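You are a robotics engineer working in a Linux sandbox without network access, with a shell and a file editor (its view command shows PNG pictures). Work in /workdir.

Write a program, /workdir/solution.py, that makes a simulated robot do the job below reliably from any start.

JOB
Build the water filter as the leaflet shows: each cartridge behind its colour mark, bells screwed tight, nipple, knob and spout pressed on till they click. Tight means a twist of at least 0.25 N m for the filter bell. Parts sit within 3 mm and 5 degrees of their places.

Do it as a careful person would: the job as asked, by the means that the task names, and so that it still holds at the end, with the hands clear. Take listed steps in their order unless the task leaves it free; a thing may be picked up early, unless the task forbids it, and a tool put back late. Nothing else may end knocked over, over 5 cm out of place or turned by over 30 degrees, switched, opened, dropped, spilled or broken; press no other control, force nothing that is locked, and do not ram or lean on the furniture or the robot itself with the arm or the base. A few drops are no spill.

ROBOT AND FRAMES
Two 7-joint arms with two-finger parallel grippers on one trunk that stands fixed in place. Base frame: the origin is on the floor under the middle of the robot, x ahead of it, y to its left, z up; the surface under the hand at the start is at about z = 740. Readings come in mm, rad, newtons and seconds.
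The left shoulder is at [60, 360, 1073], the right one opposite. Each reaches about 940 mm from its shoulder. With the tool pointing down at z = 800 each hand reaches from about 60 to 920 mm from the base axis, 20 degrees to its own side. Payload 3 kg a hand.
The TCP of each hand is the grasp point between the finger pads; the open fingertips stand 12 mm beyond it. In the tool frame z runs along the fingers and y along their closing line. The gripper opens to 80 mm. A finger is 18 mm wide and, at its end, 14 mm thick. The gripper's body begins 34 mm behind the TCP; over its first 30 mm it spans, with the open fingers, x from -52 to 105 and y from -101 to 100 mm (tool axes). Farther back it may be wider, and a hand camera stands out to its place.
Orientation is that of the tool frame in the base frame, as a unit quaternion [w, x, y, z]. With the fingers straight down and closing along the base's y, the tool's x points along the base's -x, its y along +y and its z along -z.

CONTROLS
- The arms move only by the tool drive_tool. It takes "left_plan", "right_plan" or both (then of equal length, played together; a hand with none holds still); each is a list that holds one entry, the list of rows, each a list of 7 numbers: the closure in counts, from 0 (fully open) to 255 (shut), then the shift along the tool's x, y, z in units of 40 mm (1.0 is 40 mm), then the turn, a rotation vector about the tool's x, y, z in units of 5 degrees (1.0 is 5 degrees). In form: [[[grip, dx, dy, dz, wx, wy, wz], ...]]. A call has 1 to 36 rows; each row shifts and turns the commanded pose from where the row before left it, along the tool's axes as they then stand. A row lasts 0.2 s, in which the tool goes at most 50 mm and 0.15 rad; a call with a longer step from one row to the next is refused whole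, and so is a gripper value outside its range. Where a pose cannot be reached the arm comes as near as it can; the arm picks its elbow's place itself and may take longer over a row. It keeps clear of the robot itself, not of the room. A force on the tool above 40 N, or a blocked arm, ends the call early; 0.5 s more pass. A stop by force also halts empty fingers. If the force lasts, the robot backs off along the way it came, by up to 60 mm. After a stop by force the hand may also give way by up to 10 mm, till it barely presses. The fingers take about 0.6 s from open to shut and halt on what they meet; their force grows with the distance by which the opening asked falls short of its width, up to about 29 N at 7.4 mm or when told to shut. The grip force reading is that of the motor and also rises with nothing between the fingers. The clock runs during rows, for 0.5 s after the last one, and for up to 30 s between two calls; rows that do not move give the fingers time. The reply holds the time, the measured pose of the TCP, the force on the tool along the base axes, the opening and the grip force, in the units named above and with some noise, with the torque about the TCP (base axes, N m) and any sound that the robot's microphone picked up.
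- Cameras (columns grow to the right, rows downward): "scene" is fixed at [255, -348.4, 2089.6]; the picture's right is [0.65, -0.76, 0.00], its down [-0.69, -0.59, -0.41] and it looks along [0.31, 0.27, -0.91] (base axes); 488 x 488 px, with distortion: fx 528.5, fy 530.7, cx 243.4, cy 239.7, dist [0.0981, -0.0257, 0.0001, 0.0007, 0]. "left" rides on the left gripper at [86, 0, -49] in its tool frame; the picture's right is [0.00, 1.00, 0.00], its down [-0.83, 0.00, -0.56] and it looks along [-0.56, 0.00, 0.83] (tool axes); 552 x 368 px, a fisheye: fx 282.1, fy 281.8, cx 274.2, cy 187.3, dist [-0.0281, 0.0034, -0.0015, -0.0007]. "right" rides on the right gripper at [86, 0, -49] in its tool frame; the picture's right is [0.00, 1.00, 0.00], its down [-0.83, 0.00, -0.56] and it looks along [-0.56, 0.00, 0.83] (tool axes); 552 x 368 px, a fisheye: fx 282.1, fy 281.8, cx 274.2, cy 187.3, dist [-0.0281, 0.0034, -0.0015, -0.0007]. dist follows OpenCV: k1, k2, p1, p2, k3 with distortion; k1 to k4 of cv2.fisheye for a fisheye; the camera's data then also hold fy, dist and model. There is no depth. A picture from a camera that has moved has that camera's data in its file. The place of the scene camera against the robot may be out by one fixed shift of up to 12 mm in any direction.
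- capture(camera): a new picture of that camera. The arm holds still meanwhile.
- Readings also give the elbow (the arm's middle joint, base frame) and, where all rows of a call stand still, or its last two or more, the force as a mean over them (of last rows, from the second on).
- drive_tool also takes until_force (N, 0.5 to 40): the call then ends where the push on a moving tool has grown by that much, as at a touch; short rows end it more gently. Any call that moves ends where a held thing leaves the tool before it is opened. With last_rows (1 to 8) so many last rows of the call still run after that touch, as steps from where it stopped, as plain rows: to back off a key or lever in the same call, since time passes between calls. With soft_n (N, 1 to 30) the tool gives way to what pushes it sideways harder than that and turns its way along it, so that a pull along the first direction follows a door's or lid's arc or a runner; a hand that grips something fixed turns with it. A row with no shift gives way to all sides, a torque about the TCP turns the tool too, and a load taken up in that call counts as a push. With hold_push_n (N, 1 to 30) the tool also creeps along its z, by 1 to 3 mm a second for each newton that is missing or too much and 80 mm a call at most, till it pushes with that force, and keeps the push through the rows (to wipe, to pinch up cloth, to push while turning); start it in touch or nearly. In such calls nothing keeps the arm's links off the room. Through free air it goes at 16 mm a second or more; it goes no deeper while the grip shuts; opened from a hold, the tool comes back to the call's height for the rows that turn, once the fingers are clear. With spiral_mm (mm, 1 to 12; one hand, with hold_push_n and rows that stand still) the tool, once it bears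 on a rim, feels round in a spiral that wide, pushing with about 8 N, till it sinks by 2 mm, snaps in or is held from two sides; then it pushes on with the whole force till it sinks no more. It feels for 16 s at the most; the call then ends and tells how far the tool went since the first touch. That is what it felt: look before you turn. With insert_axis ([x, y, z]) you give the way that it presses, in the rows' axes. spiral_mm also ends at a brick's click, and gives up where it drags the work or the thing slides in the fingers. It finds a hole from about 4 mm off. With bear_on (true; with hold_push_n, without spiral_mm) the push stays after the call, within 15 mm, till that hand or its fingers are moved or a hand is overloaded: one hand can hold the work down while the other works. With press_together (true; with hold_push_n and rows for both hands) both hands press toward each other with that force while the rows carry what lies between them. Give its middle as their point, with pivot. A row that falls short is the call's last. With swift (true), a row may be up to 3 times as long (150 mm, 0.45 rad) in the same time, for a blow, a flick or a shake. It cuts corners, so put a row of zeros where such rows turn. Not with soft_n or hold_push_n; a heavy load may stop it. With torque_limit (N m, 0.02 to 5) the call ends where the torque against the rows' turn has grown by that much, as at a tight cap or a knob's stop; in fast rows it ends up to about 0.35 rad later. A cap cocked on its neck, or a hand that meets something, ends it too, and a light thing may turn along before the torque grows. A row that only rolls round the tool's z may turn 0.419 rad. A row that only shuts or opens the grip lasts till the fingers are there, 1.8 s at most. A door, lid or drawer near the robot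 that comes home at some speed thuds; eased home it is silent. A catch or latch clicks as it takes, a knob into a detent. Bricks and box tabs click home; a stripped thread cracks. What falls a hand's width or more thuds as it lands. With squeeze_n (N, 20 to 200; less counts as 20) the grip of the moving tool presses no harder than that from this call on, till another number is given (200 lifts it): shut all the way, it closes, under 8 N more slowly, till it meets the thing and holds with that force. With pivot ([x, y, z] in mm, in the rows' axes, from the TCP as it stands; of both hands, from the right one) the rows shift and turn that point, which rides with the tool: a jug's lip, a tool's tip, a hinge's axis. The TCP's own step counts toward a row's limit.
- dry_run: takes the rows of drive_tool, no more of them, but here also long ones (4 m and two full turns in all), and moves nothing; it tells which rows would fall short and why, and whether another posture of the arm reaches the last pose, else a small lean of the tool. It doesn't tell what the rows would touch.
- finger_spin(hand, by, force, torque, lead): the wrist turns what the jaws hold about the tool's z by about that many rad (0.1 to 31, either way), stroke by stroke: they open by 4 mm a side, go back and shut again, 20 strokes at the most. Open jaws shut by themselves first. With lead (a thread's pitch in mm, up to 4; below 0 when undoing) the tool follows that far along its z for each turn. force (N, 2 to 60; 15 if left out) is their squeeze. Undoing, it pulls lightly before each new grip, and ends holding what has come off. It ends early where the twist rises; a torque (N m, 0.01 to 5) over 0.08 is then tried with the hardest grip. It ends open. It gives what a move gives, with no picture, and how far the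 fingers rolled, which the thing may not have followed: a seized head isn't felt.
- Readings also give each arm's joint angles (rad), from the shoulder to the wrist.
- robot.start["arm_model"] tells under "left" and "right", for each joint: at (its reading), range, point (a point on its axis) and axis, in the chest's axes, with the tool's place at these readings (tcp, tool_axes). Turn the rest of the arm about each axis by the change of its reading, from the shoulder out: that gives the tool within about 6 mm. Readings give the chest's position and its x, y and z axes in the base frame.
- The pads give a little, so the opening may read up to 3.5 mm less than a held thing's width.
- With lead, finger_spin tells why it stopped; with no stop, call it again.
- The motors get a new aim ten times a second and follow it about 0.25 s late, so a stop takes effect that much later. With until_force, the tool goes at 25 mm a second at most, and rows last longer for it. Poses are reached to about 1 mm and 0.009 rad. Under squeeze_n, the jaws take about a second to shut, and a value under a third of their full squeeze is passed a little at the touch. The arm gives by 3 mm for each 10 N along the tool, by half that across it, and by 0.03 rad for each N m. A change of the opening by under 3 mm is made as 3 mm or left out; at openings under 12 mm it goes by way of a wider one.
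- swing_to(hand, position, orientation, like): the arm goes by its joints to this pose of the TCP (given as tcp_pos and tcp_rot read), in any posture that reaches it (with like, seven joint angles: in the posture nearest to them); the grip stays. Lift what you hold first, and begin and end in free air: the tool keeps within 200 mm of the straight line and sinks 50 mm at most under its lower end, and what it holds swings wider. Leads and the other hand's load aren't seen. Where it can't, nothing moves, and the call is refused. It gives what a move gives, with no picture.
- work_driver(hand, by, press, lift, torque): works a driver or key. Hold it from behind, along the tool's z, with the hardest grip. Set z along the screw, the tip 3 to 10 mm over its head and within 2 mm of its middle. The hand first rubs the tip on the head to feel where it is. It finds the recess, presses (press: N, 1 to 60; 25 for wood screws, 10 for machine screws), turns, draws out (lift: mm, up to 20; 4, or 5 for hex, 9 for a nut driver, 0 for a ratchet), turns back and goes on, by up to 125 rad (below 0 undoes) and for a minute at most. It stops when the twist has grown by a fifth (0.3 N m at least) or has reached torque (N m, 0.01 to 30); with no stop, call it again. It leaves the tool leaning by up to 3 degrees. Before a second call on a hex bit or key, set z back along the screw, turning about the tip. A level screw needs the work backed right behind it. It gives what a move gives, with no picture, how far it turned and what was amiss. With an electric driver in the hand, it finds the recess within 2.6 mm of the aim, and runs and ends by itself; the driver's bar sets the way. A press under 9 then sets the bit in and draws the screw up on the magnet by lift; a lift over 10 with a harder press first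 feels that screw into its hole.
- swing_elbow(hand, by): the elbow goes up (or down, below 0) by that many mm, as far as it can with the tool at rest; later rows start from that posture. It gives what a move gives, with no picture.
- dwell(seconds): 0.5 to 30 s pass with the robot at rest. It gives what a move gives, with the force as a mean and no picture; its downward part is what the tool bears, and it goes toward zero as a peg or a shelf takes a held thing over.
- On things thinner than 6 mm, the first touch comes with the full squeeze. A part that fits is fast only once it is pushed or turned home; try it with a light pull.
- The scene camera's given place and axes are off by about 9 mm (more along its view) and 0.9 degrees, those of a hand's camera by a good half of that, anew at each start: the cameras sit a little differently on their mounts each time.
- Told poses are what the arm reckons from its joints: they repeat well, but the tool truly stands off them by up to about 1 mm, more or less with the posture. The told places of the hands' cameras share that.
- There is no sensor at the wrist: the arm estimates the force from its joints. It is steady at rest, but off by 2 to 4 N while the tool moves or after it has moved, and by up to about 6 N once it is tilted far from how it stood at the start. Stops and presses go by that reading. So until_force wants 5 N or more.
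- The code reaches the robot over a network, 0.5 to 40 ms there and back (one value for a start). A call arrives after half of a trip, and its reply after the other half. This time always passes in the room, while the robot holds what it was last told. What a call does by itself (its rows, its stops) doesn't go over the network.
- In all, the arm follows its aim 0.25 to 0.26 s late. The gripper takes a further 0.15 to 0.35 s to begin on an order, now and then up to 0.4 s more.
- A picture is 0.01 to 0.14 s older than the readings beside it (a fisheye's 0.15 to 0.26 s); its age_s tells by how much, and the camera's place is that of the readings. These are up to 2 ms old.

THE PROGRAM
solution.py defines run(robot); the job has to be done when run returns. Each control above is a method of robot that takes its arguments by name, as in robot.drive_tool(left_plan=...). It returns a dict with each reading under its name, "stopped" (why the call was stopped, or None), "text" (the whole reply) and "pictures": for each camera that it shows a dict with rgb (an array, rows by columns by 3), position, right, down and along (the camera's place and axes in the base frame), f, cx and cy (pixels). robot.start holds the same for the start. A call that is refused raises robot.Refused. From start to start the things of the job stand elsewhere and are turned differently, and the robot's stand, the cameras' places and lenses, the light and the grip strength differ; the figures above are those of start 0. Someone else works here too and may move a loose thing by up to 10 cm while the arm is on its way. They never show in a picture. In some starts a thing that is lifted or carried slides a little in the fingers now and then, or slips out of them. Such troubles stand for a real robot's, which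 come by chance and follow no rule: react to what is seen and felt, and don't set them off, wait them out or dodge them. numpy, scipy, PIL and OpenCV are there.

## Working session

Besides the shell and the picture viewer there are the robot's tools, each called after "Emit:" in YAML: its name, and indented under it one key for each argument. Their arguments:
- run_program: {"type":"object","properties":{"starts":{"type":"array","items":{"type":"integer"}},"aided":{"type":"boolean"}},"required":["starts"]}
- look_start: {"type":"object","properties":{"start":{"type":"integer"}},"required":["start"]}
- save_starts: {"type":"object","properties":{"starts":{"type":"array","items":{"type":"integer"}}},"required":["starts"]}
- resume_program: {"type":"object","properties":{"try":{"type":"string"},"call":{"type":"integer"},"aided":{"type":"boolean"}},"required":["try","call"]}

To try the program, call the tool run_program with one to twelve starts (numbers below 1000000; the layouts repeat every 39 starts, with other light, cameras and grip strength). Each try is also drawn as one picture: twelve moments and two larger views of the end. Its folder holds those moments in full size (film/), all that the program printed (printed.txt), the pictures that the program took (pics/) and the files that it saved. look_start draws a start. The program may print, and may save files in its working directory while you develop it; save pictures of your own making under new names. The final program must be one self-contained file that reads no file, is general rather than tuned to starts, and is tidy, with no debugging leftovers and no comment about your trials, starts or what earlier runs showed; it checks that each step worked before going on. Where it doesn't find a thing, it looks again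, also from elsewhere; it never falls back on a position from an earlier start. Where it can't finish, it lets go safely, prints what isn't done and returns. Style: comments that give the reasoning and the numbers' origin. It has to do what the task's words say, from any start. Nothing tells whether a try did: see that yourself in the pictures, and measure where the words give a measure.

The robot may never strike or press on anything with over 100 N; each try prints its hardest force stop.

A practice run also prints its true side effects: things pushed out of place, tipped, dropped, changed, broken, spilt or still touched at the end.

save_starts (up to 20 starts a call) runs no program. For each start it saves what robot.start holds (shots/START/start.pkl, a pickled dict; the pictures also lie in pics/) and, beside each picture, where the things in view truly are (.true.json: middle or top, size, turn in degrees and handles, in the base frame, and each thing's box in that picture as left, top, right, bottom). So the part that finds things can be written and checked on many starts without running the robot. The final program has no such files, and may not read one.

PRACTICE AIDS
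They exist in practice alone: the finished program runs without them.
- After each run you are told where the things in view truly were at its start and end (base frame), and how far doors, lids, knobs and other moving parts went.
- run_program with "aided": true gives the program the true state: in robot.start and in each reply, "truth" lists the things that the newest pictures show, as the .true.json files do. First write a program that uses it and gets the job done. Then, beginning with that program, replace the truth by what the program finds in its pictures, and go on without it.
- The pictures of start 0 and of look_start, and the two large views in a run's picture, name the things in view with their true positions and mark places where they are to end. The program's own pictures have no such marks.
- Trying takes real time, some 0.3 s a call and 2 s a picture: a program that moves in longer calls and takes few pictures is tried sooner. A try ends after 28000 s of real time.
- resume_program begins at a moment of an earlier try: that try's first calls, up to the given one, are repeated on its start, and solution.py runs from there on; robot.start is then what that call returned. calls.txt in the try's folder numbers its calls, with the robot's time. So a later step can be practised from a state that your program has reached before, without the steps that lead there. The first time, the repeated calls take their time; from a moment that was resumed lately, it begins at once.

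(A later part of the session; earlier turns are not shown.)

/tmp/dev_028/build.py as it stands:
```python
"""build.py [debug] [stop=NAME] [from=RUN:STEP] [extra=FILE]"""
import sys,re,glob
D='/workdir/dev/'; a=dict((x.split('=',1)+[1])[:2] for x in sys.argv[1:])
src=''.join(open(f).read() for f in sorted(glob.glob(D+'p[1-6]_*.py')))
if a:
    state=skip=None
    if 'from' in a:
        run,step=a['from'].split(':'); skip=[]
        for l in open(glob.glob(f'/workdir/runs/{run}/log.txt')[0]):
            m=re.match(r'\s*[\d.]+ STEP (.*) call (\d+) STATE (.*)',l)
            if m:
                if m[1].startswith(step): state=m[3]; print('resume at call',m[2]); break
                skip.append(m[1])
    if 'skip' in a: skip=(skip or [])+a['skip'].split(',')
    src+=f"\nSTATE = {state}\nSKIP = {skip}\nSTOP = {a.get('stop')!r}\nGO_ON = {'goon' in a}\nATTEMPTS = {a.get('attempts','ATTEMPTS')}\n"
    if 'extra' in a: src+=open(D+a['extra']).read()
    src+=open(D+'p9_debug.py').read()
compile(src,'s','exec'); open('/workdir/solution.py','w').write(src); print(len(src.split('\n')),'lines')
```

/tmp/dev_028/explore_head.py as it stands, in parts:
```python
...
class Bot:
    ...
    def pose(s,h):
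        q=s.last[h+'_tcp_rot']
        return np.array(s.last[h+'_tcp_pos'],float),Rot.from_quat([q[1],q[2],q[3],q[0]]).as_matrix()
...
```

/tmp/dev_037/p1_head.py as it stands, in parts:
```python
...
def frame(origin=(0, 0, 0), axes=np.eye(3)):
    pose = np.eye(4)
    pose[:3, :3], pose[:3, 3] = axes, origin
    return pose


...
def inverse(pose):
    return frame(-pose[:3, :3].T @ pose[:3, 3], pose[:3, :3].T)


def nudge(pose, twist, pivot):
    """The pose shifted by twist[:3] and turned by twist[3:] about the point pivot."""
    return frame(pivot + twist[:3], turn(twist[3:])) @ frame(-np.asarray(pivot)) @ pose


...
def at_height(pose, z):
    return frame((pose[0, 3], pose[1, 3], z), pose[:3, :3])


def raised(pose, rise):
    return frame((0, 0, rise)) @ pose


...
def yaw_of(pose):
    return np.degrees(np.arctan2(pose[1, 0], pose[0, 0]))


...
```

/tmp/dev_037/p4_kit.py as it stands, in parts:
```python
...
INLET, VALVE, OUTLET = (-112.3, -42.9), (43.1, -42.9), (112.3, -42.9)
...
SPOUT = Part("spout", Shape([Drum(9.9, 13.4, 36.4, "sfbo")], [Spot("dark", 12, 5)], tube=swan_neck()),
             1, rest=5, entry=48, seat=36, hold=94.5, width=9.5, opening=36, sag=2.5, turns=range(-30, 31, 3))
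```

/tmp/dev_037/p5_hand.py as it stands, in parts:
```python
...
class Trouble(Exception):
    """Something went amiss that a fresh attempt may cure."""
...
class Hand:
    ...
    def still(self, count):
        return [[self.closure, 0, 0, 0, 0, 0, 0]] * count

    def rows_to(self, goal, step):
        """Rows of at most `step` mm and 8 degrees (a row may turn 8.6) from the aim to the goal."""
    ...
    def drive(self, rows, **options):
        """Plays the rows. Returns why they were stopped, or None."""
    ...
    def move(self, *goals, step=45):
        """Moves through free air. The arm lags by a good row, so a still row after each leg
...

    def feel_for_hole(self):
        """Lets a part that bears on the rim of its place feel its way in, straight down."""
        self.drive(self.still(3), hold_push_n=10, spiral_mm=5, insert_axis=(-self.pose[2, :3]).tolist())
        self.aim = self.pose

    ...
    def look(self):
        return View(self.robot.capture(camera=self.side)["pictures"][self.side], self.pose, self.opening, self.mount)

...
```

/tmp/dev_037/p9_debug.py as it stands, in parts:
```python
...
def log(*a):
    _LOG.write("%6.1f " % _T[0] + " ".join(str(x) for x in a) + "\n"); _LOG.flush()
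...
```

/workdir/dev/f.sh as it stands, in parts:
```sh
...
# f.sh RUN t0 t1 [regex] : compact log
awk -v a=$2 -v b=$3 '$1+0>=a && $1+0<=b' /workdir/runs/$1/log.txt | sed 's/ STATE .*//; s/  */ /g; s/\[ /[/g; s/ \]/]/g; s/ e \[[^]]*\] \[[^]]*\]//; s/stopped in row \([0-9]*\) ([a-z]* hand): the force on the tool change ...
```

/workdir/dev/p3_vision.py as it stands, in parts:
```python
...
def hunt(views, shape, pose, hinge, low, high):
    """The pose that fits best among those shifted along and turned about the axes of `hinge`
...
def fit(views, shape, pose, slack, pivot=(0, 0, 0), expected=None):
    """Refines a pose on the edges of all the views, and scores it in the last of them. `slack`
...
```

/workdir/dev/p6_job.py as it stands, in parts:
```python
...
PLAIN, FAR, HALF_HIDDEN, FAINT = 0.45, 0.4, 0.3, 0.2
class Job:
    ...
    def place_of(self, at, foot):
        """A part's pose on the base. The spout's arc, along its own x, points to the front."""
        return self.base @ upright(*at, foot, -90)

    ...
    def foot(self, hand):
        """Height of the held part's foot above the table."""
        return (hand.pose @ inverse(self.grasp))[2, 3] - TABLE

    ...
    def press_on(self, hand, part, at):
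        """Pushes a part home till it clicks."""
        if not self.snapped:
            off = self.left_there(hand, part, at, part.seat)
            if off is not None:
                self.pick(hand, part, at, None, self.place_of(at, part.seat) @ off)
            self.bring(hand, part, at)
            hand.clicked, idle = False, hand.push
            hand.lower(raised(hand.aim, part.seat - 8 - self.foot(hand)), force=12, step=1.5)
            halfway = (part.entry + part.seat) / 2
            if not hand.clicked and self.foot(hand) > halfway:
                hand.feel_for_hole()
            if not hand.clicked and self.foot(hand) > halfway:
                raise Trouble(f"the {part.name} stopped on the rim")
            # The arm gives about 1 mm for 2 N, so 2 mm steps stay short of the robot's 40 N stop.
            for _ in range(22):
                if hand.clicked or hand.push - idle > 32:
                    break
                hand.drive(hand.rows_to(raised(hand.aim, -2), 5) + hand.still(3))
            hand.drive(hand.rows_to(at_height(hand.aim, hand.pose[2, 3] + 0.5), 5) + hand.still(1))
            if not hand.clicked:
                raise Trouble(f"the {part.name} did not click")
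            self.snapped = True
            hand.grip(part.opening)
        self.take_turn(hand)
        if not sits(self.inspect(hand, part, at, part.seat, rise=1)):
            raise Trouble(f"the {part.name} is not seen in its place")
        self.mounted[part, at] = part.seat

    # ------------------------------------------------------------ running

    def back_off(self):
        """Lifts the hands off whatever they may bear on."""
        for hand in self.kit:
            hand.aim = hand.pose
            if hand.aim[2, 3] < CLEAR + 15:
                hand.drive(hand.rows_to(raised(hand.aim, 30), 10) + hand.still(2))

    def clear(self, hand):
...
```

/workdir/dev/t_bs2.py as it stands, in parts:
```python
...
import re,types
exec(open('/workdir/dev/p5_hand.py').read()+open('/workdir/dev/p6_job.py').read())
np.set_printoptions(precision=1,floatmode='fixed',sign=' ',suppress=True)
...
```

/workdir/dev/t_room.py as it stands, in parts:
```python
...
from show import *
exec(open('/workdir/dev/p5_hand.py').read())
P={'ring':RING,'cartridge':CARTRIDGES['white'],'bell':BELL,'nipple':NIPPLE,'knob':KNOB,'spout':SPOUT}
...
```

```bash
cd /workdir && python3 - <<'EOF'
p='dev/p5_hand.py'; s=open(p).read()
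s=s.replace('''    def feel_for_hole(self):
''','''    def press(self, push):
        """Presses straight down till something clicks or the force at rest reads `push`. The arm
        gives about 1 mm for 2 N, so 2 mm steps stay short of the robot's 40 N stop."""
        for _ in range(20):
            if self.clicked or self.push > push:
                break
            self.drive(self.rows_to(raised(self.aim, -2), 5) + self.still(3))

    def ease(self):
        """Takes the push off."""
        self.drive(self.rows_to(at_height(self.aim, self.pose[2, 3] + 0.5), 5) + self.still(1))

    def feel_for_hole(self):
''')
open(p,'w').write(s)
p='dev/p6_job.py'; s=open(p).read()
old=s[s.index("            hand.clicked, idle = False, hand.push\n"):s.index("            if not hand.clicked:\n                raise Trouble(f\"the {part.name} did not click\")")]
new='''            hand.clicked, idle = False, hand.push
            # A light push slides it in over the rim's edge, and only a firm one makes it click.
            hand.press(idle + 7)
            halfway = (part.entry + part.seat) / 2
            if not hand.clicked and self.foot(hand) > halfway:
                hand.feel_for_hole()
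                if not hand.clicked and self.foot(hand) > halfway:
                    raise Trouble(f"the {part.name} stopped on the rim")
                if not hand.clicked and not part.is_round:
                    self.correct_heading(hand, part, at)
            hand.press(idle + 32)
            hand.ease()
'''
s=s.replace(old,new)
s=s.replace('''    # ------------------------------------------------------------ running
''','''    def correct_heading(self, hand, part, at):
        """Feeling round may walk the spout round in the fingers, and it no longer swivels once it
        has clicked. So it is turned back to the front while it stands loose in its socket."""
        shape, place = replace(part.shape, spots=[]), self.place_of(at, part.seat)
        hand.ease()
        for _ in range(3):
            view = hand.look()
            start = hunt([view], shape, place, place, (-1, -1, -2, -3, -3, -30), (1, 1, 4, 3, 3, 30))
            seen = fit([view], shape, start, (1, 1, 2, 2, 2, 5))
            error = yaw_of(inverse(place) @ seen.pose)
            if seen.score > PLAIN and abs(error) < 2:
                return
            hand.move(nudge(hand.aim, np.array([0, 0, 0, 0, 0, -error]), place[:3, 3]))
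        raise Trouble(f"the {part.name} does not point to the front")

    # ------------------------------------------------------------ running
''')
open(p,'w').write(s)
EOF
cat > dev/x_off.py <<'EOF'

_press = Job.press_on
def press_on(self, hand, part, at):
    _b = self.bring
    def bring(*a):
        _b(*a)
        ang = self.robot.start["left_tcp_pos"][0] * 7 + len(part.name)
        d = 3.2 if self.failures == 0 else 0
        log("OFFSET", d * np.cos(ang), d * np.sin(ang))
        hand.move(frame((d * np.cos(ang), d * np.sin(ang), 0)) @ hand.aim)
    self.bring = bring
    try: _press(self, hand, part, at)
    finally: del self.bring
Job.press_on = press_on
EOF
python3 dev/build.py debug skip=seal,cartridge,setting,screwing extra=x_off.py
```

```text
1242 lines
```

Emit:
run_program:
  starts: [1060,1061,1062,1063,1064,1065]
  aided: true

```text
start 1060: the program ran to its end; ended at 241 s after 147 calls; force stops 0; side effects: none; picture: runs/042_start1060/film.png
truly, at the start (base frame, mm): filter base middle [710.0, 30.0, 769.0], turned -90.0 degrees; seal ring middle [662.0, 440.0, 754.0], turned -102.0 degrees; sediment cartridge middle [828.0, 315.0, 792.0], turned -102.0 degrees; seal ring middle [644.0, 354.0, 754.0], turned -102.0 degrees; carbon cartridge middle [810.0, 229.0, 792.0], turned -102.0 degrees; seal ring middle [626.0, 268.0, 754.0], turned -102.0 degrees; ceramic cartridge middle [846.0, 401.0, 792.0], turned -102.0 degrees; filter bell middle [795.0, -186.0, 804.0], turned -87.0 degrees; filter bell middle [799.0, -274.0, 804.0], turned -87.0 degrees; filter bell middle [804.0, -362.0, 804.0], turned -87.0 degrees; hose nipple middle [725.0, 265.0, 770.0], turned -102.0 degrees; swan spout middle [647.0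, -333.0, 817.0], turned 3.0 degrees; tap knob middle [621.0, -213.0, 755.0], turned -87.0 degrees; baking tray middle [714.0, -278.0, 749.0], turned -87.0 degrees
truly, at the end (base frame, mm): filter base middle [710.0, 30.0, 769.0], turned -90.0 degrees; seal ring middle [662.0, 440.0, 754.0], turned -102.0 degrees; sediment cartridge middle [828.0, 315.0, 792.0], turned -102.0 degrees; seal ring middle [644.0, 354.0, 754.0], turned -102.0 degrees; carbon cartridge middle [810.0, 229.0, 792.0], turned -102.0 degrees; seal ring middle [626.0, 268.0, 754.0], turned -102.0 degrees; ceramic cartridge middle [846.0, 401.0, 792.0], turned -102.0 degrees; filter bell middle [795.0, -186.0, 804.0], turned -87.0 degrees; filter bell middle [799.0, -274.0, 804.0], turned -87.0 degrees; filter bell middle [804.0, -362.0, 804.0], turned -87.0 degrees; hose nipple middle [667.0, 142.0, 800.0], turned -114.0 degrees; swan spout middle [638.0, -82.0, 848.0], turned -90.0 degrees; tap knob middle [667.0, -13.0, 791.0], turned -48.0 degrees; baking tray middle [714.0, -278.0, 749.0], turned -87.0 degrees; aluminium tray middle [740.0, 334.0, 749.0], turned -102.0 degrees
237 The filter is built.
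end 241 s, 147 calls

start 1061: the program ran to its end; ended at 274 s after 163 calls; force stops 0; side effects: none; picture: runs/042_start1061/film.png
truly, at the start (base frame, mm): filter base middle [682.0, 72.0, 769.0], turned -86.0 degrees; seal ring middle [662.0, 491.0, 754.0], turned -102.0 degrees; sediment cartridge middle [828.0, 365.0, 792.0], turned -102.0 degrees; seal ring middle [644.0, 404.0, 754.0], turned -102.0 degrees; carbon cartridge middle [810.0, 279.0, 792.0], turned -102.0 degrees; seal ring middle [626.0, 318.0, 754.0], turned -102.0 degrees; ceramic cartridge middle [846.0, 451.0, 792.0], turned -102.0 degrees; filter bell middle [810.0, -139.0, 804.0], turned -89.0 degrees; filter bell middle [811.0, -227.0, 804.0], turned -89.0 degrees; filter bell middle [813.0, -315.0, 804.0], turned -89.0 degrees; hose nipple middle [725.0, 316.0, 770.0], turned -102.0 degrees; swan spout middle [657.0, -281.0, 817.0], turned 1.0 degrees; tap knob middle [635.0, -160.0, 755.0], turned -89.0 degrees; aluminium tray middle [740.0, 384.0, 749.0], turned -102.0 degrees; baking tray middle [726.0, -228.0, 749.0], turned -89.0 degrees
truly, at the end (base frame, mm): filter base middle [682.0, 72.0, 769.0], turned -86.0 degrees; seal ring middle [662.0, 491.0, 754.0], turned -102.0 degrees; sediment cartridge middle [828.0, 365.0, 792.0], turned -102.0 degrees; seal ring middle [644.0, 404.0, 754.0], turned -102.0 degrees; carbon cartridge middle [810.0, 279.0, 792.0], turned -102.0 degrees; seal ring middle [626.0, 318.0, 754.0], turned -102.0 degrees; ceramic cartridge middle [846.0, 451.0, 792.0], turned -102.0 degrees; filter bell middle [810.0, -139.0, 804.0], turned -89.0 degrees; filter bell middle [811.0, -227.0, 804.0], turned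 -89.0 degrees; filter bell middle [813.0, -315.0, 804.0], turned -89.0 degrees; hose nipple middle [632.0, 181.0, 800.0], turned -115.0 degrees; swan spout middle [618.0, -45.0, 848.0], turned -86.0 degrees; tap knob middle [642.0, 26.0, 791.0], turned -120.0 degrees; aluminium tray middle [740.0, 384.0, 749.0], turned -102.0 degrees; baking tray middle [726.0, -228.0, 749.0], turned -89.0 degrees
229 spout: the spout stopped on the rim
271 The filter is built.
end 274 s, 163 calls

start 1062: the program ran to its end; ended at 246 s after 148 calls; force stops 0; side effects: none; picture: runs/042_start1062/film.png
truly, at the start (base frame, mm): filter base middle [710.0, -70.0, 769.0], turned -90.0 degrees; seal ring middle [662.0, 340.0, 754.0], turned -102.0 degrees; sediment cartridge middle [828.0, 215.0, 792.0], turned -102.0 degrees; seal ring middle [644.0, 254.0, 754.0], turned -102.0 degrees; carbon cartridge middle [810.0, 129.0, 792.0], turned -102.0 degrees; seal ring middle [626.0, 168.0, 754.0], turned -102.0 degrees; ceramic cartridge middle [846.0, 301.0, 792.0], turned -102.0 degrees; filter bell middle [821.0, -284.0, 804.0], turned -92.0 degrees; filter bell middle [817.0, -372.0, 804.0], turned -92.0 degrees; filter bell middle [814.0, -460.0, 804.0], turned -92.0 degrees; hose nipple middle [725.0, 165.0, 770.0], turned -102.0 degrees; swan spout middle [660.0, -417.0, 817.0], turned -3.0 degrees; tap knob middle [646.0, -295.0, 755.0], turned -92.0 degrees; aluminium tray middle [740.0, 234.0, 749.0], turned -102.0 degrees; baking tray middle [732.0, -369.0, 749.0], turned -92.0 degrees
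truly, at the end (base frame, mm): filter base middle [710.0, -70.0, 769.0], turned -90.0 degrees; seal ring middle [662.0, 340.0, 754.0], turned -102.0 degrees; sediment cartridge middle [828.0, 215.0, 792.0], turned -102.0 degrees; seal ring middle [644.0, 254.0, 754.0], turned -102.0 degrees; carbon cartridge middle [810.0, 129.0, 792.0], turned -102.0 degrees; seal ring middle [626.0, 168.0, 754.0], turned -102.0 degrees; ceramic cartridge middle [846.0, 301.0, 792.0], turned -102.0 degrees; filter bell middle [821.0, -284.0, 804.0], turned -92.0 degrees; filter bell middle [817.0, -372.0, 804.0], turned -92.0 degrees; filter bell middle [814.0, -460.0, 804.0], turned -92.0 degrees; hose nipple middle [667.0, 42.0, 800.0], turned -114.0 degrees; swan spout middle [638.0, -182.0, 848.0], turned -90.0 degrees; tap knob middle [667.0, -113.0, 791.0], turned -21.0 degrees; baking tray middle [732.0, -369.0, 749.0], turned -92.0 degrees; aluminium tray middle [740.0, 234.0, 749.0], turned -102.0 degrees
243 The filter is built.
end 246 s, 148 calls

start 1063: the program ran to its end; ended at 245 s after 144 calls; force stops 0; side effects: none; picture: runs/042_start1063/film.png
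truly, at the start (base frame, mm): filter base middle [660.0, -128.0, 769.0], turned -91.0 degrees; seal ring middle [585.0, 294.0, 754.0], turned -99.0 degrees; sediment cartridge middle [758.0, 178.0, 792.0], turned -99.0 degrees; seal ring middle [572.0, 207.0, 754.0], turned -99.0 degrees; carbon cartridge middle [744.0, 91.0, 792.0], turned -99.0 degrees; seal ring middle [558.0, 120.0, 754.0], turned -99.0 degrees; ceramic cartridge middle [771.0, 265.0, 792.0], turned -99.0 degrees; filter bell middle [757.0, -340.0, 804.0], turned -90.0 degrees; filter bell middle [757.0, -428.0, 804.0], turned -90.0 degrees; filter bell middle [757.0, -516.0, 804.0], turned -90.0 degrees; hose nipple middle [658.0, 123.0, 770.0], turned -99.0 degrees; swan spout middle [601.0, -480.0, 817.0], turned 0.0 degrees; tap knob middle [582.0, -358.0, 755.0], turned -90.0 degrees; aluminium tray middle [669.0, 192.0, 749.0], turned -99.0 degrees; baking tray middle [672.0, -428.0, 749.0], turned -90.0 degrees
truly, at the end (base frame, mm): filter base middle [660.0, -128.0, 769.0], turned -91.0 degrees; seal ring middle [585.0, 294.0, 754.0], turned -99.0 degrees; sediment cartridge middle [758.0, 178.0, 792.0], turned -99.0 degrees; seal ring middle [572.0, 207.0, 754.0], turned -99.0 degrees; carbon cartridge middle [744.0, 91.0, 792.0], turned -99.0 degrees; seal ring middle [558.0, 120.0, 754.0], turned -99.0 degrees; ceramic cartridge middle [771.0, 265.0, 792.0], turned -99.0 degrees; filter bell middle [757.0, -340.0, 804.0], turned -90.0 degrees; filter bell middle [757.0, -428.0, 804.0], turned -90.0 degrees; filter bell middle [757.0, -516.0, 804.0], turned -90.0 degrees; hose nipple middle [619.0, -16.0, 800.0], turned -111.0 degrees; swan spout middle [585.0, -239.0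, 848.0], turned -90.0 degrees; tap knob middle [616.0, -170.0, 791.0], turned -62.0 degrees; baking tray middle [672.0, -428.0, 749.0], turned -90.0 degrees; aluminium tray middle [669.0, 192.0, 749.0], turned -99.0 degrees
242 The filter is built.
end 245 s, 144 calls

start 1064: the program ran to its end; ended at 228 s after 142 calls; force stops 0; side effects: none; picture: runs/042_start1064/film.png
truly, at the start (base frame, mm): filter base middle [645.0, -26.0, 769.0], turned -89.0 degrees; seal ring middle [612.0, 390.0, 754.0], turned -102.0 degrees; sediment cartridge middle [778.0, 265.0, 792.0], turned -102.0 degrees; seal ring middle [594.0, 304.0, 754.0], turned -102.0 degrees; carbon cartridge middle [760.0, 179.0, 792.0], turned -102.0 degrees; seal ring middle [576.0, 218.0, 754.0], turned -102.0 degrees; ceramic cartridge middle [796.0, 351.0, 792.0], turned -102.0 degrees; filter bell middle [753.0, -259.0, 804.0], turned -93.0 degrees; filter bell middle [748.0, -347.0, 804.0], turned -93.0 degrees; filter bell middle [744.0, -435.0, 804.0], turned -93.0 degrees; hose nipple middle [675.0, 216.0, 770.0], turned -102.0 degrees; swan spout middle [591.0, -391.0, 817.0], turned -3.0 degrees; tap knob middle [577.0, -269.0, 755.0], turned -93.0 degrees; aluminium tray middle [690.0, 284.0, 749.0], turned -102.0 degrees; baking tray middle [664.0, -343.0, 749.0], turned -93.0 degrees
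truly, at the end (base frame, mm): filter base middle [645.0, -26.0, 769.0], turned -89.0 degrees; seal ring middle [612.0, 390.0, 754.0], turned -102.0 degrees; sediment cartridge middle [778.0, 265.0, 792.0], turned -102.0 degrees; seal ring middle [594.0, 304.0, 754.0], turned -102.0 degrees; carbon cartridge middle [760.0, 179.0, 792.0], turned -102.0 degrees; seal ring middle [576.0, 218.0, 754.0], turned -102.0 degrees; ceramic cartridge middle [796.0, 351.0, 792.0], turned -102.0 degrees; filter bell middle [753.0, -259.0, 804.0], turned -93.0 degrees; filter bell middle [748.0, -347.0, 804.0], turned -93.0 degrees; filter bell middle [744.0, -435.0, 804.0], turned -93.0 degrees; hose nipple middle [601.0, 86.0, 800.0], turned -113.0 degrees; swan spout middle [574.0, -138.0, 848.0], turned -90.0 degrees; tap knob middle [603.0, -69.0, 791.0], turned -50.0 degrees; baking tray middle [664.0, -343.0, 749.0], turned -93.0 degrees; aluminium tray middle [690.0, 284.0, 749.0], turned -102.0 degrees
225 The filter is built.
end 228 s, 142 calls

start 1065: the program ran to its end; ended at 286 s after 157 calls; force stops 0; side effects: none; picture: runs/042_start1065/film.png
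truly, at the start (base frame, mm): filter base middle [737.0, -81.0, 769.0], turned -89.0 degrees; seal ring middle [635.0, 337.0, 754.0], turned -91.0 degrees; sediment cartridge middle [821.0, 244.0, 792.0], turned -91.0 degrees; seal ring middle [633.0, 249.0, 754.0], turned -91.0 degrees; carbon cartridge middle [819.0, 156.0, 792.0], turned -91.0 degrees; seal ring middle [631.0, 161.0, 754.0], turned -91.0 degrees; ceramic cartridge middle [823.0, 332.0, 792.0], turned -91.0 degrees; filter bell middle [796.0, -298.0, 804.0], turned -83.0 degrees; filter bell middle [808.0, -385.0, 804.0], turned -83.0 degrees; filter bell middle [819.0, -473.0, 804.0], turned -83.0 degrees; hose nipple middle [730.0, 176.0, 770.0], turned -91.0 degrees; swan spout middle [660.0, -457.0, 817.0], turned 7.0 degrees; tap knob middle [625.0, -339.0, 755.0], turned -83.0 degrees; baking tray middle [723.0, -396.0, 749.0], turned -83.0 degrees
truly, at the end (base frame, mm): filter base middle [737.0, -81.0, 769.0], turned -89.0 degrees; seal ring middle [635.0, 337.0, 754.0], turned -91.0 degrees; sediment cartridge middle [821.0, 244.0, 792.0], turned -91.0 degrees; seal ring middle [633.0, 249.0, 754.0], turned -91.0 degrees; carbon cartridge middle [819.0, 156.0, 792.0], turned -91.0 degrees; seal ring middle [631.0, 161.0, 754.0], turned -91.0 degrees; ceramic cartridge middle [823.0, 332.0, 792.0], turned -91.0 degrees; filter bell middle [796.0, -298.0, 804.0], turned -83.0 degrees; filter bell middle [808.0, -385.0, 804.0], turned -83.0 degrees; filter bell middle [819.0, -473.0, 804.0], turned -83.0 degrees; hose nipple middle [693.0, 30.0, 800.0], turned -103.0 degrees; swan spout middle [667.0, -195.0, 848.0], turned -87.0 degrees; tap knob middle [695.0, -125.0, 791.0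], turned -58.0 degrees; baking tray middle [723.0, -396.0, 749.0], turned -83.0 degrees; aluminium tray middle [731.0, 246.0, 749.0], turned -91.0 degrees
107 nipple: the nipple stopped on the rim
283 The filter is built.
end 286 s, 157 calls
```

```bash
cd /workdir && for s in 1060 1061 1062 1063 1064 1065; do echo == $s; awk '/STEP spout/{g=1} g&&/OFFSET/{f=1} f' runs/042_start$s/log.txt | sed 's/ STATE .*//; s/  */ /g; s/\[ /[/g; s/ \]/]/g; s/ e \[[^]]*\] \[[^]]*\]//; s/stopped in row \([0-9]*\) ([a-z]* hand): the force on the tool changed[^'"'"']*/TOUCH row \1/; s/; the commanded pose is now the measured one//' | grep -E "OFFSET|first touch|fit spout|heard|PRINT" | cut -c1-230; done
```

```text
== 1060
 200.8 OFFSET -2.5783145565606995 -1.895334811432324
 218.2 #129 r [668.2 -81.6 881.8] hd21 tl2 F [-0.97, -1.17, 8.1] o 9.3 g 38.2 ['the right tool went since the first touch: [3.8, 1.5, -11.1]', 'stopped in row 3 (right hand): it sank and bears again, or is held from two sides']
 219.1 fit spout v131 sc 0.58 [667.83 -81.64 774.35] lean [-0.07 1.68] yaw -174.6 vs exp [-0.98 -0.09 0.35] [0.13 0.61 0.46] | err [-0.13 0.74 -2.64] tilt 0 yaw -88.0
 221.3 fit spout v133 sc 0.69 [667.67 -81.39 775.5] lean [0.25 -0.14] yaw 177.0 vs exp [-0.37 0.04 0.72] [-0. 0.35 0.54] | err [0.02 0.94 -1.37] tilt 0 yaw -93.0
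 223.4 fit spout v135 sc 0.65 [667.46 -81.33 775.51] lean [0.29 -0.16] yaw 179.7 vs exp [-0.14 0.55 1.12] [0.34 0.62 1.17] | err [-0.17 0.62 -1.35] tilt 0 yaw -90.0
 232.2 #141 r [667.4 -81.5 880.3] hd18 tl2 F [-8.19, -4.11, 20.99] o 9.3 g 38.0 ['heard: snap']
 237.4 fit spout v146 sc 0.64 [666.97 -81.89 775.82] lean [-0.56 0.17] yaw -179.5 vs exp [-0.02 0.09 -0.18] [0.17 0.56 0.27] | err [-0.73 0.07 -0.46] tilt 0 yaw -90.0
 237.4 PRINT The filter is built.
== 1061
 201.6 OFFSET 2.863783829759585 -1.4278452914820736
 228.6 #131 r [650.4 -38.1 891.5] hd23 tl1 F [-0.3, 0.0, 7.99] o 9.2 g 40.1 ['the right tool went since the first touch: [-0.3, 5.4, -0.7]']
 228.6 PRINT spout: the spout stopped on the rim
 232.0 fit spout v134 sc 0.61 [622.5 -53.06 924.4] lean [0.07 -0.4] yaw -176.5 vs exp [-0.25 -0.19 2.96] [-0.06 0.09 -0.56] | err [-1.36 0.68 1.42] tilt 2 yaw -83.0
 234.1 fit spout v136 sc 0.45 [648.11 -42.74 799.94] lean [-0.26 -0.11] yaw -176.2 vs exp [-0.09 -0.13 -0.26] [-0. 0.04 -0.14] | err [-1.15 1.18 0.8] tilt 2 yaw -82.0
 241.1 fit spout v136 sc 0.63 [651.56 -41.45 797.8] lean [-1.55 -0.73] yaw -172.7 vs exp [0.33 0.1 0.08] [-0.02 -0.17 -0.07] | err [0.85 -0.04 -2.06] tilt 2 yaw -82.0
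 243.7 OFFSET 0.0 -0.0
 264.5 #157 r [646.3 -42.5 879.4] hd21 tl1 F [-6.33, -4.27, 18.83] o 9.2 g 40.3 ['heard: snap']
 270.7 fit spout v162 sc 0.73 [646.37 -43.22 775.61] lean [0.13 0.07] yaw -175.0 vs exp [0.22 -0.26 -0.39] [0.06 -0.14 1.03] | err [-0.35 -0.63 -0.32] tilt 0 yaw -86.0
 270.7 PRINT The filter is built.
== 1062
 214.9 OFFSET -3.063412201189746 -0.9249355034821587
 229.5 #135 r [666.6 -180. 882.] hd20 tl2 F [0.52, -1.14, 6.31] o 9.2 g 43.1 ['the right tool went since the first touch: [1.2, 2.4, -10.8]', 'stopped in row 3 (right hand): it sank and bears again, or is held from two sides']
 230.4 fit spout v137 sc 0.64 [666.93 -181.33 775.69] lean [-0.59 0.96] yaw -179.3 vs exp [0.22 0.21 -0.33] [0.19 -0.05 0.22] | err [0.2 0.5 -1.61] tilt 1 yaw -90.0
 238.1 #142 r [667.7 -181. 880.7] hd20 tl2 F [-3.96, -3.48, 14.8] o 9.2 g 42.7 ['heard: snap']
 243.3 fit spout v147 sc 0.66 [666.46 -181.5 775.72] lean [-0.32 0.2] yaw -179.2 vs exp [0.01 0.01 -0.28] [0.2 0.32 0.67] | err [-0.93 0.37 -0.44] tilt 0 yaw -90.0
 243.3 PRINT The filter is built.
== 1063
 211.0 OFFSET 1.8218164164691097 -2.630776490826169
 227.9 #131 r [612.6 -239.7 882.6] hd19 tl2 F [-1.21, 0.08, 7.5] o 9.2 g 41.1 ['the right tool went since the first touch: [-4.9, 1.5, -11.1]', 'stopped in row 3 (right hand): it sank and bears again, or is held from two sides']
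 228.9 fit spout v133 sc 0.64 [615.03 -239.96 775.92] lean [-1.31 -0.38] yaw 179.4 vs exp [0.18 0.13 1.17] [-0.13 0.2 0.58] | err [0.39 -0.11 -0.77] tilt 1 yaw -90.0
 236.5 #138 r [614.9 -239.1 881.3] hd19 tl2 F [-2.47, 0.83, 15.63] o 9.2 g 41.1 ['heard: snap']
 242.1 fit spout v143 sc 0.70 [613.56 -239.97 775.79] lean [-0.29 -0.06] yaw 179.9 vs exp [0.07 -0.21 -0.21] [-0.07 0.29 1.38] | err [-0.8 -0.99 -0.36] tilt 0 yaw -90.0
 242.1 PRINT The filter is built.
== 1064
 202.3 OFFSET 2.0476465930941914 2.4590940262197685
 220.3 #136 r [605.1 -136.9 881.7] hd21 tl0 F [-6.09, -4.73, 16.09] o 9.5 g 31.9 ['heard: snap']
 225.4 fit spout v141 sc 0.64 [603.71 -138.46 775.77] lean [-0.11 0.08] yaw -178.9 vs exp [0.01 -0.05 -0.23] [0.09 0.1 0.12] | err [0.58 -0.88 -0.29] tilt 0 yaw -90.0
 225.4 PRINT The filter is built.
== 1065
 253.8 OFFSET 1.85623042791905 -2.6066086392988614
 269.6 #144 r [696.2 -192.1 881.5] hd21 tl1 F [-0.64, -0.46, 8.56] o 9.1 g 34.1 ['the right tool went since the first touch: [-1.3, 4.4, -11.2]', 'stopped in row 3 (right hand): it sank and bears again, or is held from two sides']
 270.5 fit spout v146 sc 0.64 [696.7 -194.2 775.16] lean [-0.2 0.74] yaw -177.7 vs exp [-0.07 0.32 0.03] [0.08 0.1 0.13] | err [0.48 -0.43 -1.93] tilt 1 yaw -87.0
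 278.0 #151 r [696.6 -193.4 880.2] hd21 tl1 F [-5.67, -3.8, 16.05] o 9.1 g 34.2 ['heard: snap']
 283.2 fit spout v156 sc 0.65 [695.85 -194.65 775.65] lean [-0.33 0.2] yaw -176.6 vs exp [0.1 0.11 -0.35] [0.21 0.32 2.36] | err [-0.52 -1.11 -0.51] tilt 0 yaw -87.0
 283.2 PRINT The filter is built.
```

```bash
cd /workdir && python3 - <<'EOF'
p='dev/p6_job.py'; s=open(p).read()
old=s[s.index("            # A light push slides it in over"):s.index("            hand.press(idle + 32)\n")]
new='''            hand.press(idle + 7)    # enough to slide it in past the rim; the click takes 12 to 24 N
            halfway = (part.entry + part.seat) / 2
            if not hand.clicked and self.foot(hand) > halfway:
                hand.feel_for_hole()
            if not hand.clicked and self.foot(hand) > halfway:
                raise Trouble(f"the {part.name} stopped on the rim")
            if not hand.clicked and part is SPOUT:
                self.point_spout(hand)
'''
s=s.replace(old,new)
old=s[s.index("    def correct_heading("):s.index("    # ------------------------------------------------------------ running")]
new='''    def point_spout(self, hand):
        """The spout may turn in the fingers on its way in, and no longer swivels once it has
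        clicked. So its heading is put right while it stands loose in its socket."""
        shape, place = replace(SPOUT.shape, spots=[]), self.place_of(OUTLET, SPOUT.seat)
        hand.ease()
        for _ in range(4):
            view = hand.look()
            start = hunt([view], shape, place, place, (-1, -1, -2, -1, -1, -30), (1, 1, 4, 1, 1, 30))
            seen = fit([view], shape, start, (1, 1, 2, 1, 1, 5))
            error = yaw_of(inverse(place) @ seen.pose)
            if seen.score < HALF_HIDDEN:
                break
            if abs(error) < 2:
                return
            hand.move(nudge(hand.aim, np.array([0, 0, 0, 0, 0, -error]), place[:3, 3]))
        raise Trouble("the spout is not seen pointing to the front")

'''
s=s.replace(old,new)
open(p,'w').write(s)
EOF
python3 dev/build.py debug
```

```text
1229 lines
```

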